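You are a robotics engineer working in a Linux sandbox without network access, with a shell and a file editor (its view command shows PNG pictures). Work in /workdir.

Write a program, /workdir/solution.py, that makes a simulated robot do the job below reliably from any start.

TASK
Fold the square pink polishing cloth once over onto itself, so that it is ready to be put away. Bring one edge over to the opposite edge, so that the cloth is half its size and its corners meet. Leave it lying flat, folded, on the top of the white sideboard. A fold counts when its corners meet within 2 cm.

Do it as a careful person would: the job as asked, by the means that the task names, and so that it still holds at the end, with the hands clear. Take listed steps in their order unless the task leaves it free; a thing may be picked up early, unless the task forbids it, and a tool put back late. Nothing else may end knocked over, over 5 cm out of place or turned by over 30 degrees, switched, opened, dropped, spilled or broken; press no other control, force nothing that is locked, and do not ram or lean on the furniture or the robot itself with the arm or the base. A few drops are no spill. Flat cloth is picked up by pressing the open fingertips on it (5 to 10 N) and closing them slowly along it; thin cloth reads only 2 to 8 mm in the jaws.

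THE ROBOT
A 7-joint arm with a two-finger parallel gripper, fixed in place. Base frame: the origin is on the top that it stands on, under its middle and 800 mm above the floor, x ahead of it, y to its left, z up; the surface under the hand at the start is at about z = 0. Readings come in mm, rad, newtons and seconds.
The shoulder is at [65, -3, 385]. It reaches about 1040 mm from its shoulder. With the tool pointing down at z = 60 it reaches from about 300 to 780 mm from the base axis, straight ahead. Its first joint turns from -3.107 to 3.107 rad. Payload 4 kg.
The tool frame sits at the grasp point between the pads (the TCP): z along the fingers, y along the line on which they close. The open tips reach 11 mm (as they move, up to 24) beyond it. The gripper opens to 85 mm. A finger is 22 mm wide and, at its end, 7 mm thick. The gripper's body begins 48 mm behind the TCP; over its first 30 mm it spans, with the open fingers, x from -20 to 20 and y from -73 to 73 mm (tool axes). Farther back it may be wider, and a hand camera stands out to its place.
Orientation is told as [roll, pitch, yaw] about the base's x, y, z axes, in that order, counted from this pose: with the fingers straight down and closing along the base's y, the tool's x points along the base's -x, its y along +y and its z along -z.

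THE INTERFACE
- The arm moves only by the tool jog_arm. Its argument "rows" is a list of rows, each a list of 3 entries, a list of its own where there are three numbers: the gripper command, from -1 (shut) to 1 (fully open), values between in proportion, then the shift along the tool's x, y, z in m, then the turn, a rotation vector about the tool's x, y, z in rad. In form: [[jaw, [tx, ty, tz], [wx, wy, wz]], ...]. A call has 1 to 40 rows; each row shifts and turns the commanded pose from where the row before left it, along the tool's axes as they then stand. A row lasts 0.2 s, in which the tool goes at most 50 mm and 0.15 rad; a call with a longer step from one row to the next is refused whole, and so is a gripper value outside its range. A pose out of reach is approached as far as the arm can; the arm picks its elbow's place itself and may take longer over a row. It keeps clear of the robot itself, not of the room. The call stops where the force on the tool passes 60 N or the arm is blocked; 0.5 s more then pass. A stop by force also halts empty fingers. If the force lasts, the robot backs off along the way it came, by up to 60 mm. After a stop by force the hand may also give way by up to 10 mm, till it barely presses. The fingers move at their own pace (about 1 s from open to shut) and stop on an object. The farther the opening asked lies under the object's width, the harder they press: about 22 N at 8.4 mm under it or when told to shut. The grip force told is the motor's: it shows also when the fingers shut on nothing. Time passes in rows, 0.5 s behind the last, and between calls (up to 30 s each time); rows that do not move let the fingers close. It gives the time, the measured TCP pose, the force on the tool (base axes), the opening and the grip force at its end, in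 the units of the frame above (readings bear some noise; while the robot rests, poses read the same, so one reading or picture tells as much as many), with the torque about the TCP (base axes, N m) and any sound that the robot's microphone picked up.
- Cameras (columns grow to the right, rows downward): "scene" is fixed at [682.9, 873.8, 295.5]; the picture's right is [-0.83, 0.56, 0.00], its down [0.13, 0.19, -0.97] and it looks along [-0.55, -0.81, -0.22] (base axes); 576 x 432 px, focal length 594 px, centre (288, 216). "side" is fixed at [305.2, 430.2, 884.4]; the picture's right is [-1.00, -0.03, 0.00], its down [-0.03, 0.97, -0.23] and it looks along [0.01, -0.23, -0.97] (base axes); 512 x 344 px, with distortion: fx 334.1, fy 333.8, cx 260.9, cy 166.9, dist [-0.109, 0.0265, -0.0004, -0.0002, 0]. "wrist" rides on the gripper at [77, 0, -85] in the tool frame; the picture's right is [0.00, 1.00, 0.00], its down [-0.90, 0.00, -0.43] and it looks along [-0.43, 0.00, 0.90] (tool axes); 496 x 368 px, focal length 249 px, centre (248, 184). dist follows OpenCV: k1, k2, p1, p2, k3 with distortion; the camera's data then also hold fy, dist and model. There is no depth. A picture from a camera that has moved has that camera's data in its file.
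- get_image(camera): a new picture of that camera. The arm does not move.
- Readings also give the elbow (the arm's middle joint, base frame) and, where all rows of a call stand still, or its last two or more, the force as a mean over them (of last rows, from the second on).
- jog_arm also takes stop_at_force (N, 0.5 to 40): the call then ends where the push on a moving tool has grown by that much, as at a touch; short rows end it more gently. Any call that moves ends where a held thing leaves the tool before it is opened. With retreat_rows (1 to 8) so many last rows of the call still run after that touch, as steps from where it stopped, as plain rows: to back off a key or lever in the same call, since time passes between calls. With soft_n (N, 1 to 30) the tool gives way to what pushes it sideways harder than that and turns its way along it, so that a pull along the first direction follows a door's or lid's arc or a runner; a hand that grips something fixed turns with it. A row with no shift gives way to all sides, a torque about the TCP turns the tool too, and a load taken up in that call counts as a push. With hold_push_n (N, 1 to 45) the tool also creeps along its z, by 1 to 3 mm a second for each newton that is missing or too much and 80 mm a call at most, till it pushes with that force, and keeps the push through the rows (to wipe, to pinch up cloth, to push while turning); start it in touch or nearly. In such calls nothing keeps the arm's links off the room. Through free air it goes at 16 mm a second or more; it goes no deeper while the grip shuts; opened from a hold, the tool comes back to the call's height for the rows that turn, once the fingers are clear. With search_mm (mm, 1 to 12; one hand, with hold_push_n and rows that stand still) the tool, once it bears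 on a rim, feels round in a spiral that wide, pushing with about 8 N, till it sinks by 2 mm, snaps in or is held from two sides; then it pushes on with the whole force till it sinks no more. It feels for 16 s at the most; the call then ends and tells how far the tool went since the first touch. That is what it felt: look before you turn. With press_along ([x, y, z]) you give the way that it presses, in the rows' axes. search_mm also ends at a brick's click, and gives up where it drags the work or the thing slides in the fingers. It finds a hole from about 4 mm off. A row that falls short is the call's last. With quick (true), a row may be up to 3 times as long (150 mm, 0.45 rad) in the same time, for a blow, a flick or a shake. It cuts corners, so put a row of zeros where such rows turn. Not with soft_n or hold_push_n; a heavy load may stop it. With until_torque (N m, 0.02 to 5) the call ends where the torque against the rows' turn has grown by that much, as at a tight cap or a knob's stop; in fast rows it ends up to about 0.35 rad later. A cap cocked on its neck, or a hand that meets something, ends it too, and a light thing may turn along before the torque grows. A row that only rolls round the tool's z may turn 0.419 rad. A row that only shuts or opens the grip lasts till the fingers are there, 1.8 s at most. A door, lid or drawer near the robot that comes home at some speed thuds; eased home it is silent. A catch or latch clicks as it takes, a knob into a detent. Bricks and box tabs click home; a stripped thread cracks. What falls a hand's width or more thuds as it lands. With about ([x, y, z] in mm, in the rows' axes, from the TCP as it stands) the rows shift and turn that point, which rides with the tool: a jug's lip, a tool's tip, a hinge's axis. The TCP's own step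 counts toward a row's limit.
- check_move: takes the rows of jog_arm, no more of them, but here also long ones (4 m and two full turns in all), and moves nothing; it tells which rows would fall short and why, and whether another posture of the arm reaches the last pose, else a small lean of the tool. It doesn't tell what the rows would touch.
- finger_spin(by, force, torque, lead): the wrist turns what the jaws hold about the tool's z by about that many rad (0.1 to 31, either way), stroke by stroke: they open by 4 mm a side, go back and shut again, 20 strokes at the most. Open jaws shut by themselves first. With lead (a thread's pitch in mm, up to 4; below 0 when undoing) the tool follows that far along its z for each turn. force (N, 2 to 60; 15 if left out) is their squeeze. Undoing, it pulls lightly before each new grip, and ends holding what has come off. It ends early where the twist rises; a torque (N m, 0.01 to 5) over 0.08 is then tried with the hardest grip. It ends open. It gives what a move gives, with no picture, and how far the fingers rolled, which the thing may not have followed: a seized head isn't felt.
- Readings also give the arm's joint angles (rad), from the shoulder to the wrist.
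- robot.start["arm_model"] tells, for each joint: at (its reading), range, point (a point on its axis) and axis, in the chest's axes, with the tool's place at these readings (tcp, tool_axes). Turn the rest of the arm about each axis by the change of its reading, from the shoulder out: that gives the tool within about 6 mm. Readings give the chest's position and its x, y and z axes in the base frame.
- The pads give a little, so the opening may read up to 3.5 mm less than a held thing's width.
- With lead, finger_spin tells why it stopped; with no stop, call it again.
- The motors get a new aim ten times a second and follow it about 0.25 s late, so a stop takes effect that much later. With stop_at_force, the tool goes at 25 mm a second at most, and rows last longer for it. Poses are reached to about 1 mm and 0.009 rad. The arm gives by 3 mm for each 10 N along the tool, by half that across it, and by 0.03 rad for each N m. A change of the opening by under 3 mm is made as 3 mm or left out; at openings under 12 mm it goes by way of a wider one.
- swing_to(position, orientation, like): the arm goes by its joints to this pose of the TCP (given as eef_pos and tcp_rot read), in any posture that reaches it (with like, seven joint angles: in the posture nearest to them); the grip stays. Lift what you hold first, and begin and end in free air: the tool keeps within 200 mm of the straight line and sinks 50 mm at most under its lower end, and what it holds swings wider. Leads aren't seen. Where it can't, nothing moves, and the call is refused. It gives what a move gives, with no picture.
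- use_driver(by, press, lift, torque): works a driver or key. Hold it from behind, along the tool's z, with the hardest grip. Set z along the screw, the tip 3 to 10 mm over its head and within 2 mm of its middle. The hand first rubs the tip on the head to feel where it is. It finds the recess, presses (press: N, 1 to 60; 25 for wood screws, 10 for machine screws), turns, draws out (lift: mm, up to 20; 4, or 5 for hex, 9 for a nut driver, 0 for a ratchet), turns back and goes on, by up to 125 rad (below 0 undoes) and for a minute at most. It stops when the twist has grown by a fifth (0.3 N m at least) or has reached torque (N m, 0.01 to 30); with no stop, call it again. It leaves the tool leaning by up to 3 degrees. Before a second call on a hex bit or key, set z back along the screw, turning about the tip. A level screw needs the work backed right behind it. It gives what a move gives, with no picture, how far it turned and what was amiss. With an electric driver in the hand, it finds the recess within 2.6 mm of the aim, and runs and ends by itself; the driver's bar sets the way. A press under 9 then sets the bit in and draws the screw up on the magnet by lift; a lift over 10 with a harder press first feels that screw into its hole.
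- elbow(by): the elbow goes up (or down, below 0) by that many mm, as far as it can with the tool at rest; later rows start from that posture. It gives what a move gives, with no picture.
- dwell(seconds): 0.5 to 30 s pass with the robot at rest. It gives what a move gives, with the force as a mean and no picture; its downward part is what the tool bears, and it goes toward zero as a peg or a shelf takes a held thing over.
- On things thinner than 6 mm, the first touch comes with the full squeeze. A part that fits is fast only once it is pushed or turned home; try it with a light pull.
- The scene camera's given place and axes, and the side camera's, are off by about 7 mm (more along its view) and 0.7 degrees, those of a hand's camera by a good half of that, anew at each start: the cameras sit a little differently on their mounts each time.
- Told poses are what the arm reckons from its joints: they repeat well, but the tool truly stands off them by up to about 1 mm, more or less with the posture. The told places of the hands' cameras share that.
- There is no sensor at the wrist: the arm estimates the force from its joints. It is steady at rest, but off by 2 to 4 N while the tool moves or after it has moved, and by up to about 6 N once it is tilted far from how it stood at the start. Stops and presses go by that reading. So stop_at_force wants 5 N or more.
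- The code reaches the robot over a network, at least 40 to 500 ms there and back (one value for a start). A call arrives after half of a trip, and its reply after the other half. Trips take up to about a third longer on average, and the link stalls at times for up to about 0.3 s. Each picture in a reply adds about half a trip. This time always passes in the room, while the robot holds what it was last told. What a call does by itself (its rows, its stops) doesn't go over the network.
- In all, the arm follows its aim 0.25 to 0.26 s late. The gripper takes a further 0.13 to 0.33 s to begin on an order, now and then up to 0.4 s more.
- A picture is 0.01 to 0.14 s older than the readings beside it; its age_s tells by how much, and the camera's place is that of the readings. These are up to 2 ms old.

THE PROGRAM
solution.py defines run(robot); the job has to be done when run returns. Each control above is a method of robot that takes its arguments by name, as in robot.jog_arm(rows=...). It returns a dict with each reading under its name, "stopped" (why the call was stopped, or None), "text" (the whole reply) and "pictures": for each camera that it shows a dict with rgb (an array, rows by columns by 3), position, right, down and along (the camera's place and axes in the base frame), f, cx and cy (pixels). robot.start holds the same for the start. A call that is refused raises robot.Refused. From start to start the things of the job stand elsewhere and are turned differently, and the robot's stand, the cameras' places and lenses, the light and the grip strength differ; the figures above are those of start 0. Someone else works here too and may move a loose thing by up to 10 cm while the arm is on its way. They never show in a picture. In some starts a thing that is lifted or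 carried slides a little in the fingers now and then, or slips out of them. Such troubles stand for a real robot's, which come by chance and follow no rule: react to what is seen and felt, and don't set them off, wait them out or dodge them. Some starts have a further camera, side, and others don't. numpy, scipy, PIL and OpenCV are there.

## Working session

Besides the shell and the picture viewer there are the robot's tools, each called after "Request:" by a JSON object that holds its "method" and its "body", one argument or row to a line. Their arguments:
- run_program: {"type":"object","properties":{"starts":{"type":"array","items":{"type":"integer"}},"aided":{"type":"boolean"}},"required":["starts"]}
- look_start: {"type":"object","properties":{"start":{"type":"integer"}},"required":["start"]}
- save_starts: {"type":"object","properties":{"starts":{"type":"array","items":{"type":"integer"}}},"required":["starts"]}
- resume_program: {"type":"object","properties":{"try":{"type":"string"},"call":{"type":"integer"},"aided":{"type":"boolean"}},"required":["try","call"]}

Start 0 reads:
clock: 0.0
eef_pos: [197.7, 374.1, 255.8]
tcp_rot: [0.0, 0.0, 0.002]
force: [0.0, 0.0, 0.0]
ft_torque: [0.0, 0.0, 0.0]
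width: 85.2
grasp_force: 0.1
joint angles: [1.08, 0.407, -0.18, 1.89, 0.094, 0.852, 1.834]
elbow: [143.1, 143.0, 771.9]
chest position: [-0.1, -0.1, 384.9]
chest axes: [[1.0, 0.0002, 0.0], [-0.0002, 1.0, 0.0], [0.0, 0.0, 1.0]]
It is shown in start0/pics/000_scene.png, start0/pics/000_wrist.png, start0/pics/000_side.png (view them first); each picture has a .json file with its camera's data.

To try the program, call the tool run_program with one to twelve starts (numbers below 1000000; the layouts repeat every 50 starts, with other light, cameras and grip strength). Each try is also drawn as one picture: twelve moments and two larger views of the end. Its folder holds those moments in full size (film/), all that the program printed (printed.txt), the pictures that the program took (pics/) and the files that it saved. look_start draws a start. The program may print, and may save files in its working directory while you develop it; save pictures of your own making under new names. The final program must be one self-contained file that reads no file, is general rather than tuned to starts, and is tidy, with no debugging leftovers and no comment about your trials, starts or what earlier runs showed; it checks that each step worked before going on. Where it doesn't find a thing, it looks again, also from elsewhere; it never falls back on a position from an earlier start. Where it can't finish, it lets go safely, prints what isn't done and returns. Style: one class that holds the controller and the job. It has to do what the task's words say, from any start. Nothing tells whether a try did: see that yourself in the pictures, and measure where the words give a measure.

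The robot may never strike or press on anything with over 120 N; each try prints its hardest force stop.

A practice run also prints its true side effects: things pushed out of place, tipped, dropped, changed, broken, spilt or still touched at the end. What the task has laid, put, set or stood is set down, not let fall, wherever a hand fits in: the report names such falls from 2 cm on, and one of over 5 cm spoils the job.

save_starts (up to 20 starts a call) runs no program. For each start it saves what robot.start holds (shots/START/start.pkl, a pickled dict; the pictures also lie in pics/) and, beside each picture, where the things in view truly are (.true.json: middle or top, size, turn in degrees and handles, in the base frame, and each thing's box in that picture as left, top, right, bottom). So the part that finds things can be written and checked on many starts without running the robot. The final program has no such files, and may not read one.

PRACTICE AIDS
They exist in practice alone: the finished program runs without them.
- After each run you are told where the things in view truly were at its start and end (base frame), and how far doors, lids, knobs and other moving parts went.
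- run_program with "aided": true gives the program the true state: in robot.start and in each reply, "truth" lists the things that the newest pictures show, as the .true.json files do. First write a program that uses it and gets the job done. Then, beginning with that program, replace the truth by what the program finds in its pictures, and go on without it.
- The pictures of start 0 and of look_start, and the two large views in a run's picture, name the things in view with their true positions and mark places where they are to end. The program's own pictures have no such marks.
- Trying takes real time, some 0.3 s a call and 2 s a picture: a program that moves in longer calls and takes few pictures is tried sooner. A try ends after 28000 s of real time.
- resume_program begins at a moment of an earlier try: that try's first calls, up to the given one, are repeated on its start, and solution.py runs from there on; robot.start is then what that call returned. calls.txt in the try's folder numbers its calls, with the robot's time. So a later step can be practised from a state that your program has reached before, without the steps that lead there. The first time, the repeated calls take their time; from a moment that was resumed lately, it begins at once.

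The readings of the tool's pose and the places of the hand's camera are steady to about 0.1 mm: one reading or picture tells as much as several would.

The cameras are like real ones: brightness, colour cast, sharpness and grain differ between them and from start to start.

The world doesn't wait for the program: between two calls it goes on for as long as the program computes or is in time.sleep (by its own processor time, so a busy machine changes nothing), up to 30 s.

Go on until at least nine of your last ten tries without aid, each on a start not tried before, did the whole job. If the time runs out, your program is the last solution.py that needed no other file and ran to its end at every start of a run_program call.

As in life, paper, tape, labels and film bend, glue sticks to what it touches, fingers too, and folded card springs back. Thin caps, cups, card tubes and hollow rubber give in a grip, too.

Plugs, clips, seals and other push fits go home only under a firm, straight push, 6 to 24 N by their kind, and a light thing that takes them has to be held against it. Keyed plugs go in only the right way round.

```bash
cd /workdir; ls -laR . | head -50; cat start0/pics/*.json; nproc; free -g; python3 -c "import cv2, scipy, numpy, sys; print(cv2.__version__, scipy.__version__, numpy.__version__, sys.version)"
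```

```text
.:
total 16
drwxr-xr-x  4 agent agent 4096 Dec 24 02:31 .
drwxr-xr-x 22 root  root  4096 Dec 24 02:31 ..
drwxr-xr-x  2 agent agent 4096 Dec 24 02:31 pics
drwxr-xr-x  3 agent agent 4096 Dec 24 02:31 start0

./pics:
total 8
drwxr-xr-x 2 agent agent 4096 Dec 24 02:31 .
drwxr-xr-x 4 agent agent 4096 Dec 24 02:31 ..

./start0:
total 12
drwxr-xr-x 3 agent agent 4096 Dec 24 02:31 .
drwxr-xr-x 4 agent agent 4096 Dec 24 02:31 ..
drwxr-xr-x 2 agent agent 4096 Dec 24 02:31 pics

./start0/pics:
total 884
drwxr-xr-x 2 agent agent   4096 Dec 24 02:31 .
drwxr-xr-x 3 agent agent   4096 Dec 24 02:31 ..
-rw-r--r-- 1 agent agent    194 Jan  1  1970 000_scene.json
-rw-r--r-- 1 agent agent 370513 Jan  1  1970 000_scene.png
-rw-r--r-- 1 agent agent    275 Jan  1  1970 000_side.json
-rw-r--r-- 1 agent agent 277285 Jan  1  1970 000_side.png
-rw-r--r-- 1 agent agent    190 Jan  1  1970 000_wrist.json
-rw-r--r-- 1 agent agent 230060 Jan  1  1970 000_wrist.png
{"position": [682.9, 873.8, 295.5], "right": [-0.8281, 0.5606, 0.0], "down": [0.1255, 0.1854, -0.9746], "along": [-0.5464, -0.8071, -0.2239], "f": 593.5, "cx": 288.0, "cy": 216.0, "age_s": 0.11}{"position": [305.2, 430.2, 884.4], "right": [-0.9996, -0.0276, 0.0], "down": [-0.0269, 0.9734, -0.2275], "along": [0.0063, -0.2275, -0.9738], "f": 334.1, "cx": 260.9, "cy": 166.9, "fy": 333.8, "dist": [-0.109, 0.0265, -0.0004, -0.0002, 0], "model": "radial", "age_s": 0.073}{"position": [120.4, 374.2, 340.9], "right": [-0.0022, 1.0, 0.0006], "down": [0.903, 0.0017, 0.4296], "along": [0.4296, 0.0014, -0.903], "f": 249.4, "cx": 248.0, "cy": 184.0, "age_s": 0.043}2
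               total        used        free      shared  buff/cache   available
Mem:               3           0           3           0           0           3
Swap:              0           0           0
4.12.0 1.16.1 2.3.5 3.13.15 (main, Aug  5 2026, 12:25:43) [GCC 15.3.0]
```

View /workdir/start0/pics/000_scene.png

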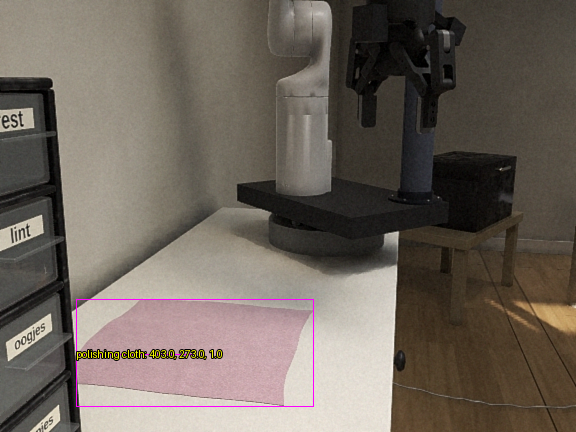

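View /workdir/start0/pics/000_wrist.png

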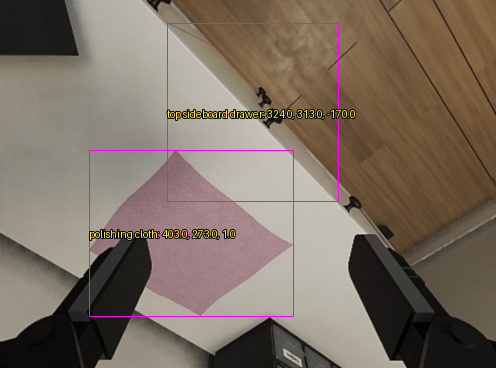

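View /workdir/start0/pics/000_side.png

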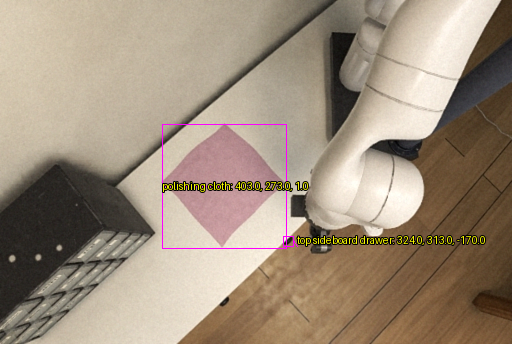

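Request:
{"method": "save_starts", "body": {
  "starts": [0,1,2,3,4,5,6,7,8,9,10,11,12,13,14,15,16,17,18,19]
}}

```text
shots/0: start.pkl, pics/000_scene.true.json, pics/000_wrist.true.json, pics/000_side.true.json
shots/1: start.pkl, pics/000_scene.true.json, pics/000_wrist.true.json, pics/000_side.true.json
shots/2: start.pkl, pics/000_scene.true.json, pics/000_wrist.true.json, pics/000_side.true.json
shots/3: start.pkl, pics/000_scene.true.json, pics/000_wrist.true.json, pics/000_side.true.json
shots/4: start.pkl, pics/000_scene.true.json, pics/000_wrist.true.json, pics/000_side.true.json
shots/5: start.pkl, pics/000_scene.true.json, pics/000_wrist.true.json, pics/000_side.true.json
shots/6: start.pkl, pics/000_scene.true.json, pics/000_wrist.true.json, pics/000_side.true.json
shots/7: start.pkl, pics/000_scene.true.json, pics/000_wrist.true.json, pics/000_side.true.json
shots/8: start.pkl, pics/000_scene.true.json, pics/000_wrist.true.json, pics/000_side.true.json
shots/9: start.pkl, pics/000_scene.true.json, pics/000_wrist.true.json, pics/000_side.true.json
shots/10: start.pkl, pics/000_scene.true.json, pics/000_wrist.true.json, pics/000_side.true.json
shots/11: start.pkl, pics/000_scene.true.json, pics/000_wrist.true.json, pics/000_side.true.json
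shots/12: start.pkl, pics/000_scene.true.json, pics/000_wrist.true.json, pics/000_side.true.json
shots/13: start.pkl, pics/000_scene.true.json, pics/000_wrist.true.json, pics/000_side.true.json
shots/14: start.pkl, pics/000_scene.true.json, pics/000_wrist.true.json, pics/000_side.true.json
shots/15: start.pkl, pics/000_scene.true.json, pics/000_wrist.true.json, pics/000_side.true.json
shots/16: start.pkl, pics/000_scene.true.json, pics/000_wrist.true.json, pics/000_side.true.json
shots/17: start.pkl, pics/000_scene.true.json, pics/000_wrist.true.json, pics/000_side.true.json
shots/18: start.pkl, pics/000_scene.true.json, pics/000_wrist.true.json, pics/000_side.true.json
shots/19: start.pkl, pics/000_scene.true.json, pics/000_wrist.true.json, pics/000_side.true.json
```

```bash
cd /workdir; ls shots/1 shots/1/pics; cat shots/1/pics/*.true.json; python3 -c "
import pickle
d=pickle.load(open('shots/1/start.pkl','rb'))
for k,v in d.items():
    if k=='pictures':
        for c,p in v.items(): print(c,{a:(b if a!='rgb' else b.shape) for a,b in p.items()})
    else: print(k,v)
"
python3 - <<'E'
import pickle,json,numpy as np,cv2
for part in range(2):
  rows=[]
  for s in range(part*10,part*10+10):
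    d=pickle.load(open(f'shots/{s}/start.pkl','rb'))
    ims=[]
    for c in ['scene','wrist','side']:
        im=d['pictures'][c]['rgb'] if c in d['pictures'] else np.zeros((240,320,3),np.uint8)
        im=cv2.resize(np.ascontiguousarray(im),(320,240),interpolation=cv2.INTER_AREA); cv2.putText(im,str(s),(5,20),0,0.7,(255,255,0),2); ims.append(im)
    rows.append(np.hstack(ims))
    t=[x for c in d['pictures'] for x in json.load(open(f'shots/{s}/pics/000_{c}.true.json'))]
    print(s,d['eef_pos'],d['tcp_rot'],t[:1])
  cv2.imwrite(f'pics/m{part}.png',np.hstack([np.vstack(rows[:5]),np.vstack(rows[5:])])[...,::-1])
E
```

```text
shots/1:
pics
start.pkl

shots/1/pics:
000_scene.json
000_scene.png
000_scene.true.json
000_side.json
000_side.png
000_side.true.json
000_wrist.json
000_wrist.png
000_wrist.true.json
{"time_s": 0.0, "things": [{"name": "polishing cloth", "centre": [474.0, 344.0, 1.0], "corners": [[479.0, 178.0, 1.0], [642.0, 352.0, 1.0], [467.0, 519.0, 1.0], [304.0, 345.0, 1.0]], "top_z": 2.0, "own_corners": [[467.0, 519.0, 1.0], [304.0, 345.0, 1.0], [479.0, 178.0, 1.0], [642.0, 352.0, 1.0]], "lies_open": 1.0, "box": [137, 257, 355, 360]}, {"name": "sideboard top", "top": [441.0, 337.0, 0.0], "size": [1340.0, 408.0], "yaw": -135.0}, {"name": "top sideboard drawer", "centre": [394.0, 383.0, -170.0], "handles": [[284.0, 494.0, -140.0]], "moves": "slides", "axis": [-0.71, 0.71, 0.0], "now": 0.0, "shut_open": [0.0, 308.0], "box": [60, 334, 224, 432]}, {"name": "second right findings cabinet drawer", "centre": [735.0, 474.0, 175.0], "handles": [[676.0, 532.0, 190.0]], "moves": "slides", "axis": [-0.71, 0.71, 0.0], "now": 0.0, "shut_open": [0.0, 125.0], "box": [123, 135, 158, 176]}, {"name": "top right findings cabinet drawer", "centre": [735.0, 474.0, 248.0], "handles":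 [[676.0, 532.0, 263.0]], "moves": "slides", "axis": [-0.71, 0.71, 0.0], "now": 0.0, "shut_open": [0.0, 125.0], "box": [121, 93, 155, 135]}, {"name": "third right findings cabinet drawer", "centre": [735.0, 474.0, 102.0], "handles": [[676.0, 532.0, 117.0]], "moves": "slides", "axis": [-0.71, 0.71, 0.0], "now": 0.0, "shut_open": [0.0, 125.0], "box": [127, 174, 162, 216]}]}{"time_s": 0.0, "things": [{"name": "polishing cloth", "centre": [474.0, 344.0, 1.0], "corners": [[479.0, 178.0, 1.0], [642.0, 352.0, 1.0], [467.0, 519.0, 1.0], [304.0, 345.0, 1.0]], "top_z": 2.0, "own_corners": [[467.0, 519.0, 1.0], [304.0, 345.0, 1.0], [479.0, 178.0, 1.0], [642.0, 352.0, 1.0]], "lies_open": 1.0, "box": [269, 113, 354, 222]}, {"name": "sideboard top", "top": [441.0, 337.0, 0.0], "size": [1340.0, 408.0], "yaw": -135.0}, {"name": "top sideboard drawer", "centre": [394.0, 383.0, -170.0], "handles": [[284.0, 494.0, -140.0]], "moves": "slides", "axis": [-0.71, 0.71, 0.0], "now": 0.0, "shut_open": [0.0, 308.0]}, {"name": "second right findings cabinet drawer", "centre": [735.0, 474.0, 175.0], "handles": [[676.0, 532.0, 190.0]], "moves": "slides", "axis": [-0.71, 0.71, 0.0], "now": 0.0, "shut_open": [0.0, 125.0], "box": [363, 57, 378, 75]}, {"name": "top right findings cabinet drawer", "centre": [735.0, 474.0, 248.0], "handles": [[676.0, 532.0, 263.0]], "moves": "slides", "axis": [-0.71, 0.71, 0.0], "now": 0.0, "shut_open": [0.0, 125.0], "box": [373, 39, 390, 59]}, {"name": "third right findings cabinet drawer", "centre": [735.0, 474.0, 102.0], "handles": [[676.0, 532.0, 117.0]], "moves": "slides", "axis": [-0.71, 0.71, 0.0], "now": 0.0, "shut_open": [0.0, 125.0], "box": [356, 71, 370, 88]}]}{"time_s": 0.0, "things": [{"name": "polishing cloth", "centre": [474.0, 344.0, 1.0], "corners": [[479.0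, 178.0, 1.0], [642.0, 352.0, 1.0], [467.0, 519.0, 1.0], [304.0, 345.0, 1.0]], "top_z": 2.0, "own_corners": [[467.0, 519.0, 1.0], [304.0, 345.0, 1.0], [479.0, 178.0, 1.0], [642.0, 352.0, 1.0]], "lies_open": 1.0, "box": [155, 105, 411, 322]}, {"name": "sideboard top", "top": [441.0, 337.0, 0.0], "size": [1340.0, 408.0], "yaw": -135.0}, {"name": "top sideboard drawer", "centre": [394.0, 383.0, -170.0], "handles": [[284.0, 494.0, -140.0]], "moves": "slides", "axis": [-0.71, 0.71, 0.0], "now": 0.0, "shut_open": [0.0, 308.0]}, {"name": "second right findings cabinet drawer", "centre": [735.0, 474.0, 175.0], "handles": [[676.0, 532.0, 190.0]], "moves": "slides", "axis": [-0.71, 0.71, 0.0], "now": 0.0, "shut_open": [0.0, 125.0]}, {"name": "top right findings cabinet drawer", "centre": [735.0, 474.0, 248.0], "handles": [[676.0, 532.0, 263.0]], "moves": "slides", "axis": [-0.71, 0.71, 0.0], "now": 0.0, "shut_open": [0.0, 125.0]}, {"name": "third right findings cabinet drawer", "centre": [735.0, 474.0, 102.0], "handles": [[676.0, 532.0, 117.0]], "moves": "slides", "axis": [-0.71, 0.71, 0.0], "now": 0.0, "shut_open": [0.0, 125.0]}]}stopped None
text clock: 0.0
eef_pos: [343.1, 300.6, 186.1]
tcp_rot: [0.0, 0.0, 0.0]
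force: [0.0, 0.0, 0.0]
ft_torque: [0.0, 0.0, 0.0]
width: 85.3
grasp_force: 0.1
joint angles: [0.745, 0.553, -0.094, 1.929, 0.08, 0.663, 2.253]
elbow: [226.3, 145.9, 743.0]
chest position: [-0.1, 0.0, 384.8]
chest axes: [[1.0, 0.0002, 0.0], [-0.0002, 1.0, 0.0], [0.0, 0.0, 1.0]]
clock 0.0
eef_pos [343.1, 300.6, 186.1]
tcp_rot [0.0, 0.0, 0.0]
force [0.0, 0.0, 0.0]
ft_torque [0.0, 0.0, 0.0]
width 85.3
grasp_force 0.1
joint angles [0.745, 0.553, -0.094, 1.929, 0.08, 0.663, 2.253]
elbow [226.3, 145.9, 743.0]
chest position [-0.1, 0.0, 384.8]
chest axes [[1.0, 0.0002, 0.0], [-0.0002, 1.0, 0.0], [0.0, 0.0, 1.0]]
scene {'position': array([-354.3,  375.7,  437.9]), 'right': array([-0.0978, -0.9952,  0.    ]), 'down': array([-0.3255,  0.032 , -0.945 ]), 'along': array([ 0.9405, -0.0924, -0.327 ]), 'f': 593.5, 'cx': 288.0, 'cy': 216.0, 'age_s': 0.081, 'rgb': (432, 576, 3)}
wrist {'position': array([266.2, 300. , 271.1]), 'right': array([ 6.e-04,  1.e+00, -1.e-04]), 'down': array([ 9.020e-01, -5.000e-04,  4.317e-01]), 'along': array([ 4.317e-01, -4.000e-04, -9.020e-01]), 'f': 249.4, 'cx': 248.0, 'cy': 184.0, 'age_s': 0.038, 'rgb': (368, 496, 3)}
side {'position': array([322. , 185.4, 892. ]), 'right': array([ 0.9814, -0.1922,  0.    ]), 'down': array([-0.1881, -0.9602, -0.2063]), 'along': array([ 0.0397,  0.2025, -0.9785]), 'f': 307.3, 'cx': 260.9, 'cy': 166.9, 'fy': 307.1, 'dist': array([-0.109 ,  0.0265, -0.0004, -0.0002,  0.    ]), 'model': 'radial', 'age_s': 0.085, 'rgb': (344, 512, 3)}
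arm_model {'at': [0.74456, 0.55344, -0.0946, 1.92824, 0.08081, 0.6634, 2.25287], 'range': [[-3.05433, 3.05433], [-2.19911, 2.19911], [-3.05433, 3.05433], [0.03491, 2.53073], [-3.05433, 3.05433], [-2.04204, 2.04204], [-3.05433, 3.05433]], 'point': [[60.0, 0.0, -128.3], [63.6, -4.0, 0.0], [149.3, 66.3, 179.0], [225.9, 145.5, 358.3], [302.2, 249.5, 194.4], [343.2, 300.3, 111.0], [343.1, 300.4, -56.5]], 'axis': [[0.0, 0.0, 1.0], [-0.6776, 0.7354, 0.0], [-0.3866, -0.3562, -0.8507], [-0.7337, 0.6777, 0.0496], [-0.3883, -0.4781, 0.7878], [-0.7762, 0.6304, 0.0], [-0.0001, -0.0001, 1.0]], 'slides': [False, False, False, False, False, False, False], 'tcp': [343.1, 300.4, -198.5], 'tool_axes': [[-1.0, 0.0, -0.0001], [0.0, 1.0, 0.0001], [0.0001, 0.0001, -1.0]]}
0 [197.7, 374.1, 255.8] [0.0, 0.0, 0.002] ['time_s']
1 [343.1, 300.6, 186.1] [0.0, 0.0, 0.0] ['time_s']
2 [260.0, 480.7, 232.7] [0.0, 0.0, 0.0] ['time_s']
3 [82.9, 419.8, 229.0] [0.0, 0.0, -0.002] ['time_s']
4 [200.7, 514.5, 235.9] [0.0, 0.0, 0.002] ['time_s']
5 [151.6, 521.9, 198.6] [0.0, 0.0, 0.0] ['time_s']
6 [176.7, 513.9, 259.8] [0.0, 0.0, 0.0] ['time_s']
7 [362.6, 72.1, 123.4] [0.0, 0.0, 0.0] ['time_s']
8 [220.5, 521.2, 182.7] [0.0, -0.002, 0.0] ['time_s']
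9 [173.9, 451.6, 242.0] [0.001, 0.0, 0.0] ['time_s']
10 [27.6, 443.9, 193.5] [0.002, 0.0, 0.0] ['time_s']
11 [426.8, 163.5, 202.8] [0.0, -0.002, 0.002] ['time_s']
12 [89.5, 466.7, 203.3] [0.0, 0.0, 0.0] ['time_s']
13 [361.7, 72.5, 123.6] [0.0, 0.002, 0.002] ['time_s']
14 [35.5, 462.4, 246.2] [0.001, 0.0, 0.0] ['time_s']
15 [432.2, 259.8, 251.8] [0.0, 0.0, 0.0] ['time_s']
16 [134.7, 525.9, 221.5] [-0.002, 0.0, 0.0] ['time_s']
17 [147.3, 469.5, 234.2] [0.002, 0.0, 0.0] ['time_s']
18 [374.0, 42.2, 250.2] [0.0, -0.002, 0.002] ['time_s']
19 [373.0, 47.4, 183.0] [0.0, 0.0, 0.002] ['time_s']
```

View /workdir/pics/m0.png

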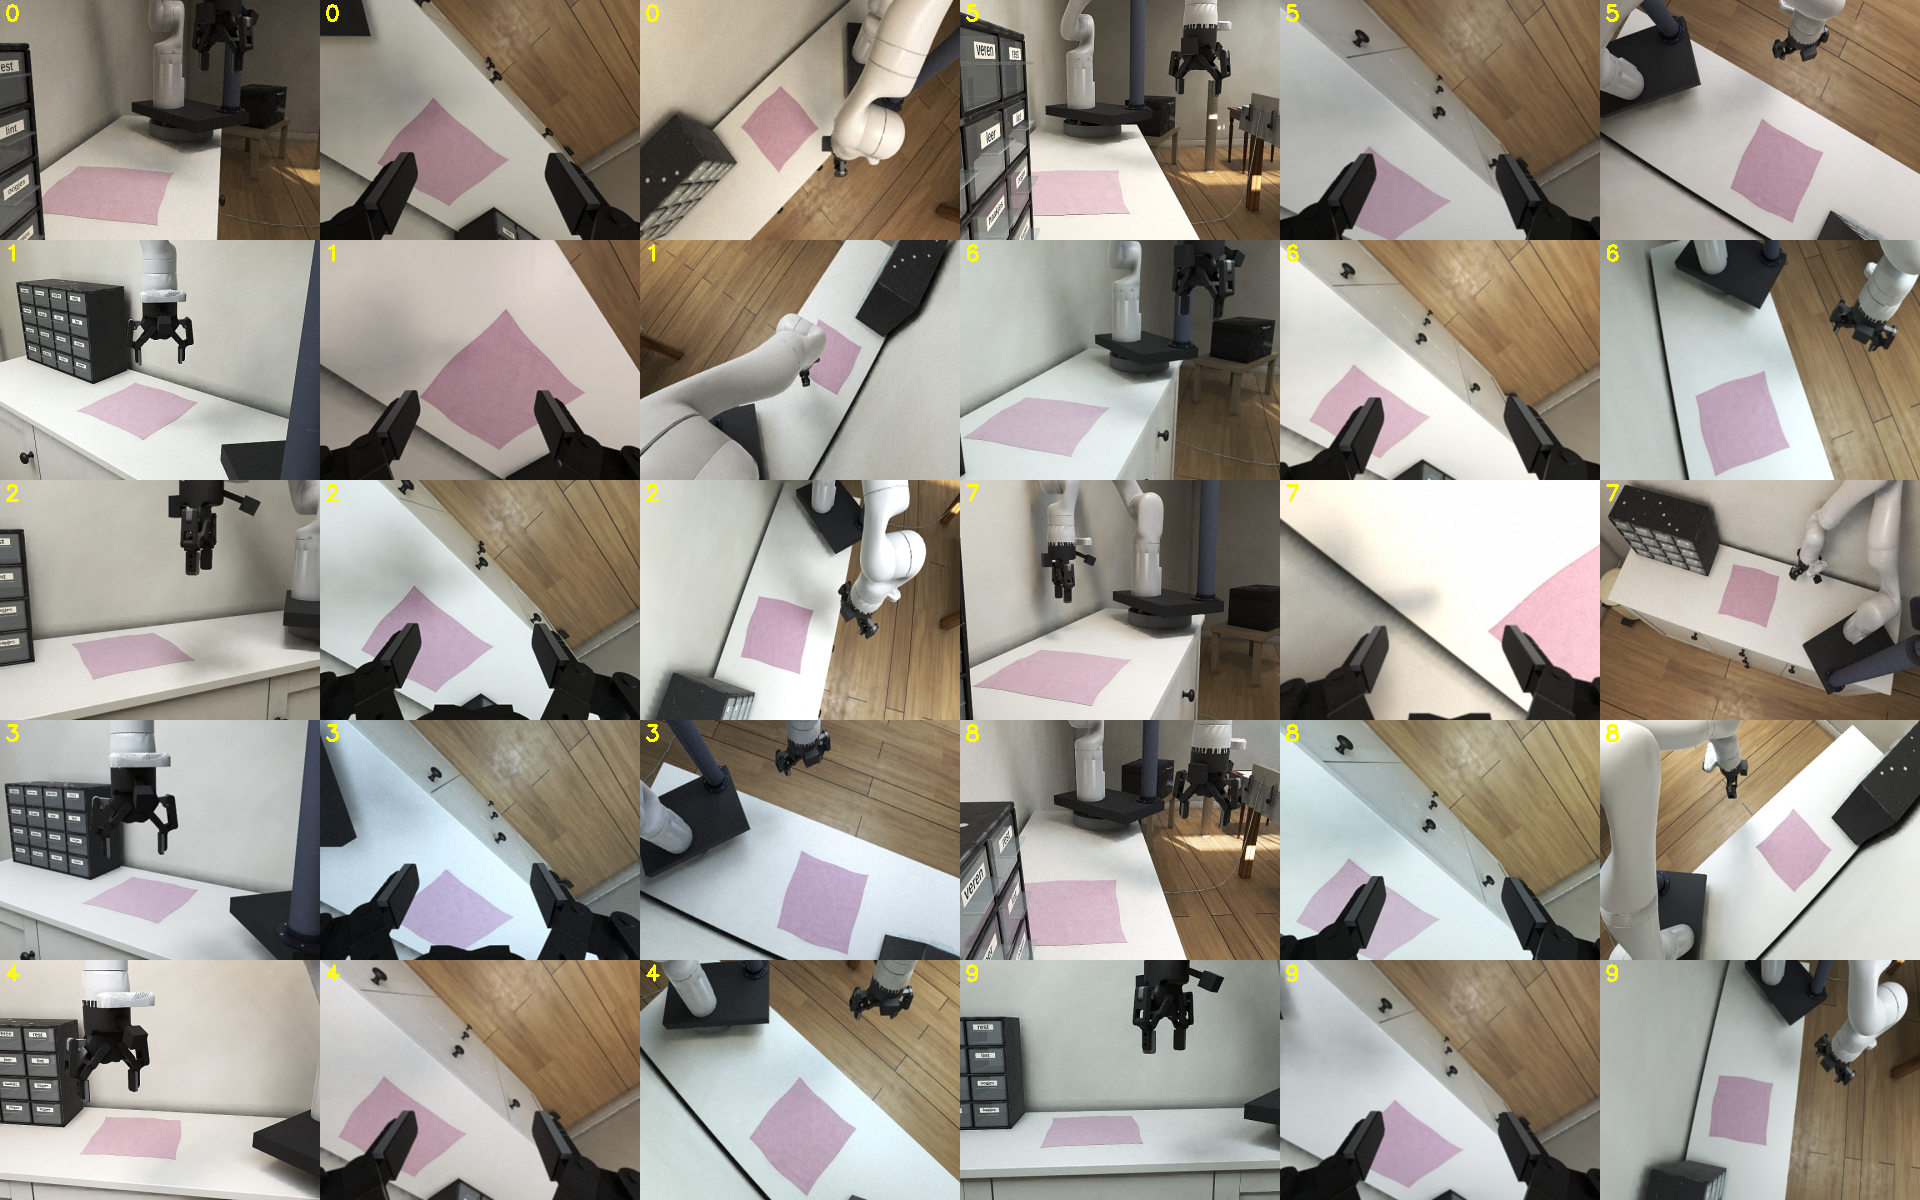

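View /workdir/pics/m1.png

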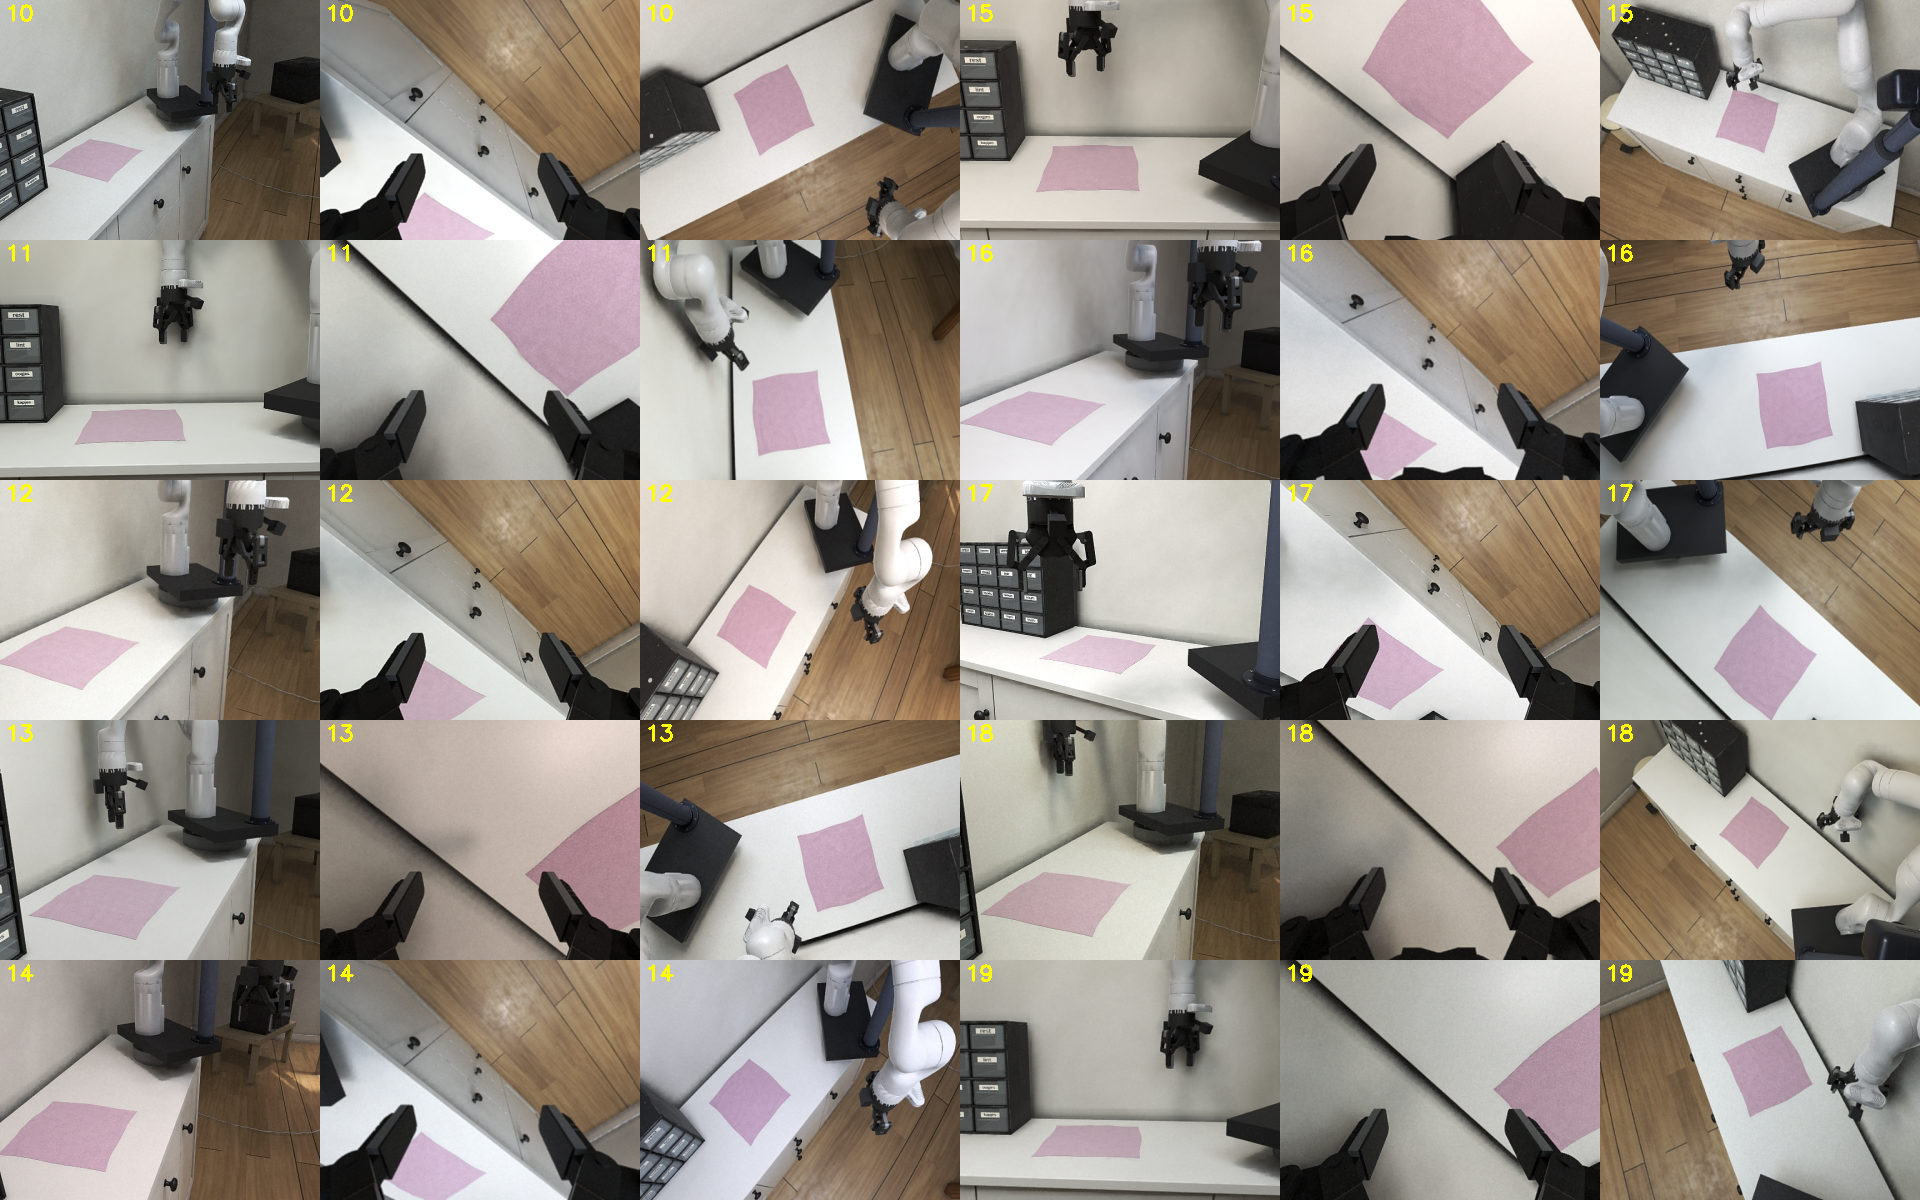

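```bash
cd /workdir; python3 - <<'E'
import pickle,json,numpy as np,cv2
for s in range(20):
    d=pickle.load(open(f'shots/{s}/start.pkl','rb'))
    T={}
    for c in d['pictures']:
        for x in json.load(open(f'shots/{s}/pics/000_{c}.true.json'))['things']: T[x['name']]=x
    c=T['polishing cloth']; C=np.array(c['corners'])[:,:2]
    e=np.roll(C,-1,0)-C
    print(s,c['centre'],np.linalg.norm(e,axis=1).round(),np.degrees(np.arctan2(e[0,1],e[0,0])).round(),c['top_z'],T.get('sideboard top',{}).get('top'),T.get('sideboard top',{}).get('size'),T.get('sideboard top',{}).get('yaw'),[(k,v.get('centre')) for k,v in T.items() if 'drawer' not in k and 'cloth' not in k and 'top' not in k], [v['centre'] for k,v in T.items() if 'top right' in k])
E
```

```text
0 [403.0, 273.0, 1.0] [239. 241. 238. 242.] 47.0 2.0 [370.0, 266.0, 0.0] [1340.0, 408.0] -135.0 [] []
1 [474.0, 344.0, 1.0] [238. 242. 238. 242.] 47.0 2.0 [441.0, 337.0, 0.0] [1340.0, 408.0] -135.0 [] [[735.0, 474.0, 248.0]]
2 [474.0, 344.0, 1.0] [238. 242. 238. 242.] 47.0 2.0 [441.0, 337.0, 0.0] [1340.0, 408.0] -135.0 [] []
3 [403.0, 344.0, 1.0] [238. 242. 238. 242.] 47.0 2.0 [371.0, 337.0, 0.0] [1340.0, 408.0] -135.0 [] []
4 [439.0, 309.0, 1.0] [238. 242. 239. 241.] 47.0 2.0 [406.0, 301.0, 0.0] [1340.0, 408.0] -135.0 [] []
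5 [439.0, 379.0, 1.0] [239. 240. 239. 242.] 47.0 2.0 [406.0, 372.0, 0.0] [1340.0, 408.0] -135.0 [] []
6 [439.0, 309.0, 1.0] [238. 242. 239. 241.] 47.0 2.0 [406.0, 301.0, 0.0] [1340.0, 408.0] -135.0 [] []
7 [439.0, 309.0, 1.0] [239. 241. 240. 242.] 47.0 2.0 [406.0, 301.0, 0.0] [1340.0, 408.0] -135.0 [] []
8 [474.0, 344.0, 1.0] [238. 242. 238. 242.] 47.0 2.0 [441.0, 337.0, 0.0] [1340.0, 408.0] -135.0 [] []
9 [474.0, 344.0, 1.0] [238. 242. 238. 242.] 47.0 2.0 [441.0, 337.0, 0.0] [1340.0, 408.0] -135.0 [] []
10 [439.0, 309.0, 1.0] [239. 241. 240. 242.] 47.0 2.0 [406.0, 301.0, 0.0] [1340.0, 408.0] -135.0 [] []
11 [403.0, 344.0, 1.0] [238. 242. 238. 242.] 47.0 2.0 [370.0, 337.0, 0.0] [1340.0, 408.0] -135.0 [] [[664.0, 474.0, 248.0]]
12 [439.0, 309.0, 1.0] [238. 242. 239. 241.] 47.0 2.0 [406.0, 301.0, 0.0] [1340.0, 408.0] -135.0 [] []
13 [439.0, 309.0, 1.0] [239. 241. 240. 242.] 47.0 2.0 [406.0, 301.0, 0.0] [1340.0, 408.0] -135.0 [] []
14 [439.0, 309.0, 1.0] [239. 241. 240. 242.] 47.0 2.0 [406.0, 301.0, 0.0] [1340.0, 408.0] -135.0 [] []
15 [403.0, 273.0, 1.0] [239. 241. 238. 242.] 47.0 2.0 [370.0, 266.0, 0.0] [1340.0, 408.0] -135.0 [] [[664.0, 403.0, 248.0]]
16 [474.0, 344.0, 1.0] [238. 242. 238. 242.] 47.0 2.0 [441.0, 337.0, 0.0] [1340.0, 408.0] -135.0 [] []
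17 [439.0, 309.0, 1.0] [238. 242. 239. 241.] 47.0 2.0 [406.0, 301.0, 0.0] [1340.0, 408.0] -135.0 [] []
18 [474.0, 344.0, 1.0] [238. 242. 238. 242.] 47.0 2.0 [441.0, 337.0, 0.0] [1340.0, 408.0] -135.0 [] []
19 [439.0, 309.0, 1.0] [238. 242. 239. 241.] 47.0 2.0 [406.0, 301.0, 0.0] [1340.0, 408.0] -135.0 [] []
```

```bash
mkdir -p /workdir/dev; cd /workdir; cat > dev/lib.py <<'E'
import numpy as np, cv2, json, time
from scipy.spatial.transform import Rotation as Rot
R0=np.diag([-1.,1,-1])
def rmat(rpy): return Rot.from_euler('xyz',rpy).as_matrix()@R0
def down(yd, lean=0.0):
    """tool y along yd (horizontal), tips leaning toward +yd by lean"""
    y=np.array([yd[0],yd[1],0.]); y/=np.linalg.norm(y); z=np.array([0,0,-1.])
    z2=z*np.cos(lean)+y*np.sin(lean); y2=y*np.cos(lean)-z*np.sin(lean)
    return np.column_stack([np.cross(y2,z2),y2,z2])
def J(mm): return float(np.clip(mm/85*2-1,-1,1))
class A:
    def __init__(s,robot):
        s.r=robot; s.last=robot.start; s.jaw=1.0; s.truth=None; s.upd(robot.start,'start')
    def upd(s,o,tag=''):
        s.last=o; s.p=np.array(o['eef_pos'],float); s.R=rmat(o['tcp_rot'])
        t=o.get('truth')
        if t:
            t=t['things'] if isinstance(t,dict) else t
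            for x in t:
                if x['name']=='polishing cloth': s.truth=x
        print(tag,'t',o['clock'],'p',o['eef_pos'],'rot',o['tcp_rot'],'F',o['force'],'w',o['width'],'g',o['grasp_force'],'stop',o['stopped'],list(o.get('pictures') or []))
        return o
    def path(s,way,tag='',step=40,rstep=0.13,**kw):
        rows=[];p,R=s.p.copy(),s.R.copy()
        for w in way:
            q,Q=np.array(w[0],float),(R if w[1] is None else w[1]); jaw=w[2] if len(w)>2 and w[2] is not None else s.jaw
            rv=Rot.from_matrix(R.T@Q).as_rotvec()
            n=max(1,int(np.ceil(max(np.linalg.norm(q-p)/step,np.linalg.norm(rv)/rstep)-1e-6)))
            d=(q-p)/n
            for i in range(n):
                rows.append([s.jaw+(jaw-s.jaw)*(i+1)/n,list(R.T@d/1000),list(rv/n)])
                R=R@Rot.from_rotvec(rv/n).as_matrix()
            p=q; s.jaw=jaw
        for i in range(0,len(rows),40):
            o=s.upd(s.r.jog_arm(rows=[[float(a),[float(x) for x in b],[float(x) for x in c]] for a,b,c in rows[i:i+40]],**kw),tag)
            if o['stopped']: break
        return o
    def go(s,p,R=None,jaw=None,**kw): return s.path([(p,R,jaw)],**kw)
    def still(s,jaws,tag='',**kw):
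        s.jaw=jaws[-1]
        return s.upd(s.r.jog_arm(rows=[[float(j),[0,0,0],[0,0,0]] for j in jaws],**kw),tag)
    def pic(s,*cams):
        for c in cams: o=s.upd(s.r.get_image(camera=c),'pic')
        if s.truth: print('   truth',{k:v for k,v in s.truth.items() if k not in('name','box')})
        return o
def P(xy,z): return np.array([xy[0],xy[1],z],float)
E
cat > dev/e1.py <<'E'
def run(robot):
    a=A(robot); print(a.truth)
    C=np.array(a.truth['corners'])[:,:2]; c=C.mean(0)
    mids=(C+np.roll(C,-1,0))/2
    i=np.argmin(mids@[1,1]); m0=mids[i]; m1=mids[(i+2)%4]
    u=(m1-m0)/np.linalg.norm(m1-m0); v=np.array([-u[1],u[0]]); L=np.linalg.norm(m1-m0)
    R=down(u)
    a.go(P(c-20*u+60*v,230),R,tag='look'); a.pic('wrist')
    W=40
    g=m0+u*(W/2+6)
    a.go(P(g,45),R,J(W),tag='above'); a.still([J(W)]*3); a.pic('wrist')
    o=a.go(P(g,0),R,tag='touch',step=4,stop_at_force=6); print(o['text'])
    o=a.still([J(W)]*5,tag='press',hold_push_n=7); print(o['text'])
    o=a.still(list(np.linspace(J(W),-1,12))+[-1]*3,tag='close',hold_push_n=7); print(o['text'])
    a.pic('wrist','scene')
    z0=a.p[2]
    a.go(P(g,z0+30),R,tag='lift',step=10); a.pic('wrist','scene')
    e=m1-u*20; r=np.linalg.norm(e-g)/2; cc=(g+e)/2
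    ths=np.linspace(0,np.pi,19)
    for seg in (ths[2:7],ths[7:11],ths[11:15],ths[15:]):
        a.path([(P(cc-u*r*np.cos(t),z0+4+r*0.9*np.sin(t)),R) for t in seg],tag='arc',step=12); a.pic('wrist','scene','side')
    a.still([J(40)]*5,tag='open'); a.pic('wrist','scene')
    a.go(P(e,100),R,step=15); a.go(P(c+20*u+60*v,230),R,1.0); a.pic('wrist','scene','side')
E
cat dev/lib.py dev/e1.py > solution.py
```

```text
(no output)
```

Request:
{"method": "run_program", "body": {
  "starts": [15],
  "aided": true
}}

```text
start 15: the program crashed; ended at 2 s after 2 calls; force stops 0; side effects: none; picture: runs/002_start15/film.png
truly, at the start (base frame, mm): polishing cloth middle [403.0, 273.0, 1.0], its own corners [[396.0, 448.0, 1.0], [233.0, 274.0, 1.0], [408.0, 107.0, 1.0], [571.0, 282.0, 1.0]], 100% lying open; sideboard top top [370.0, 266.0, 0.0], turned -135.0 degrees; top right findings cabinet drawer middle [664.0, 403.0, 248.0], slid to 0.0 (shut 0.0, open 125.0); second right findings cabinet drawer middle [664.0, 403.0, 175.0], slid to 0.0 (shut 0.0, open 125.0); third right findings cabinet drawer middle [664.0, 403.0, 102.0], slid to 0.0 (shut 0.0, open 125.0); bottom right findings cabinet drawer middle [664.0, 403.0, 29.0], slid to 0.0 (shut 0.0, open 125.0); top third findings cabinet drawer middle [733.0, 472.0, 248.0], slid to 0.0 (shut 0.0, open 125.0); second third findings cabinet drawer middle [733.0, 472.0, 175.0], slid to 0.0 (shut 0.0, open 125.0); third third findings cabinet drawer middle [733.0, 472.0, 102.0], slid to 0.0 (shut 0.0, open 125.0); bottom third findings cabinet drawer middle [733.0, 472.0, 29.0], slid to 0.0 (shut 0.0, open 125.0); top sideboard drawer middle [324.0, 313.0, -170.0], slid to 0.0 (shut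 0.0, open 308.0)
truly, at the end (base frame, mm): polishing cloth middle [403.0, 273.0, 1.0], its own corners [[396.0, 448.0, 1.0], [233.0, 274.0, 1.0], [408.0, 107.0, 1.0], [571.0, 282.0, 1.0]], 100% lying open; sideboard top top [370.0, 266.0, 0.0], turned -135.0 degrees; top right findings cabinet drawer middle [664.0, 403.0, 248.0], slid to 0.0 (shut 0.0, open 125.0); second right findings cabinet drawer middle [664.0, 403.0, 175.0], slid to 0.0 (shut 0.0, open 125.0); third right findings cabinet drawer middle [664.0, 403.0, 102.0], slid to 0.0 (shut 0.0, open 125.0); bottom right findings cabinet drawer middle [664.0, 403.0, 29.0], slid to 0.0 (shut 0.0, open 125.0); top sideboard drawer middle [324.0, 313.0, -170.0], slid to 0.0 (shut 0.0, open 308.0); top third findings cabinet drawer middle [733.0, 472.0, 248.0], slid to 0.0 (shut 0.0, open 125.0); second third findings cabinet drawer middle [733.0, 472.0, 175.0], slid to 0.0 (shut 0.0, open 125.0); third third findings cabinet drawer middle [733.0, 472.0, 102.0], slid to 0.0 (shut 0.0, open 125.0)
truly, parts that move: top right findings cabinet drawer slides from 0 (shut) to 125 (open) mm: 0 at the start, 0 to 0 on the way, 0 at the end; second right findings cabinet drawer slides from 0 (shut) to 125 (open) mm: 0 at the start, 0 to 0 on the way, 0 at the end; third right findings cabinet drawer slides from 0 (shut) to 125 (open) mm: 0 at the start, 0 to 0 on the way, 0 at the end; bottom right findings cabinet drawer slides from 0 (shut) to 125 (open) mm: 0 at the start, 0 to 0 on the way, 0 at the end; top third findings cabinet drawer slides from 0 (shut) to 125 (open) mm: 0 at the start, 0 to 0 on the way, 0 at the end; second third findings cabinet drawer slides from 0 (shut) to 125 (open) mm: 0 at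 the start, 0 to 0 on the way, 0 at the end; third third findings cabinet drawer slides from 0 (shut) to 125 (open) mm: 0 at the start, 0 to 0 on the way, 0 at the end; bottom third findings cabinet drawer slides from 0 (shut) to 125 (open) mm: 0 at the start, 0 to 0 on the way, 0 at the end
start t 0.0 p [432.2, 259.8, 251.8] rot [0.0, 0.0, 0.0] F [0.0, 0.0, 0.0] w 85.3 g 0.0 stop None ['scene', 'wrist', 'side']
{'name': 'polishing cloth', 'centre': [403.0, 273.0, 1.0], 'corners': [[408.0, 107.0, 1.0], [571.0, 282.0, 1.0], [396.0, 448.0, 1.0], [233.0, 274.0, 1.0]], 'top_z': 2.0, 'own_corners': [[396.0, 448.0, 1.0], [233.0, 274.0, 1.0], [408.0, 107.0, 1.0], [571.0, 282.0, 1.0]], 'lies_open': 1.0}
look t 1.8 p [344.4, 303.8, 230.0] rot [0.002, -0.002, -0.754] F [2.1, 1.2, -0.3] w 85.3 g 0.1 stop None []
Traceback (most recent call last):
  File "solution.py", line 54, in run
    a.go(P(c-20*u+60*v,230),R,tag='look'); a.pic('wrist')
                                           ~~~~~^^^^^^^^^
  File "solution.py", line 43, in pic
    for c in cams: o=s.upd(s.r.get_image(camera=c),'pic')
                     ~~~~~^^^^^^^^^^^^^^^^^^^^^^^^^^^^^^^
  File "solution.py", line 15, in upd
    s.last=o; s.p=np.array(o['eef_pos'],float); s.R=rmat(o['tcp_rot'])
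                           ~^^^^^^^^^^^
KeyError: 'eef_pos'
```

```bash
cd /workdir; python3 - <<'E'
s=open('dev/lib.py').read()
s=s.replace("""        s.last=o; s.p=np.array(o['eef_pos'],float); s.R=rmat(o['tcp_rot'])
""","")
s=s.replace("""        print(tag,'t'""","""        if 'eef_pos' not in o: return o
        s.last=o; s.p=np.array(o['eef_pos'],float); s.R=rmat(o['tcp_rot'])
        print(tag,'t'""")
s=s.replace("print('   truth',{k:v for k,v in s.truth.items() if k not in('name','box')})","print('   truth',np.array(s.truth['own_corners']).astype(int).tolist(),s.truth['top_z'],s.truth['lies_open'],[k for k in s.truth if k not in ('name','box','own_corners','top_z','lies_open','corners','centre')])")
open('dev/lib.py','w').write(s)
E
cat dev/lib.py dev/e1.py > solution.py
```

```text
(no output)
```

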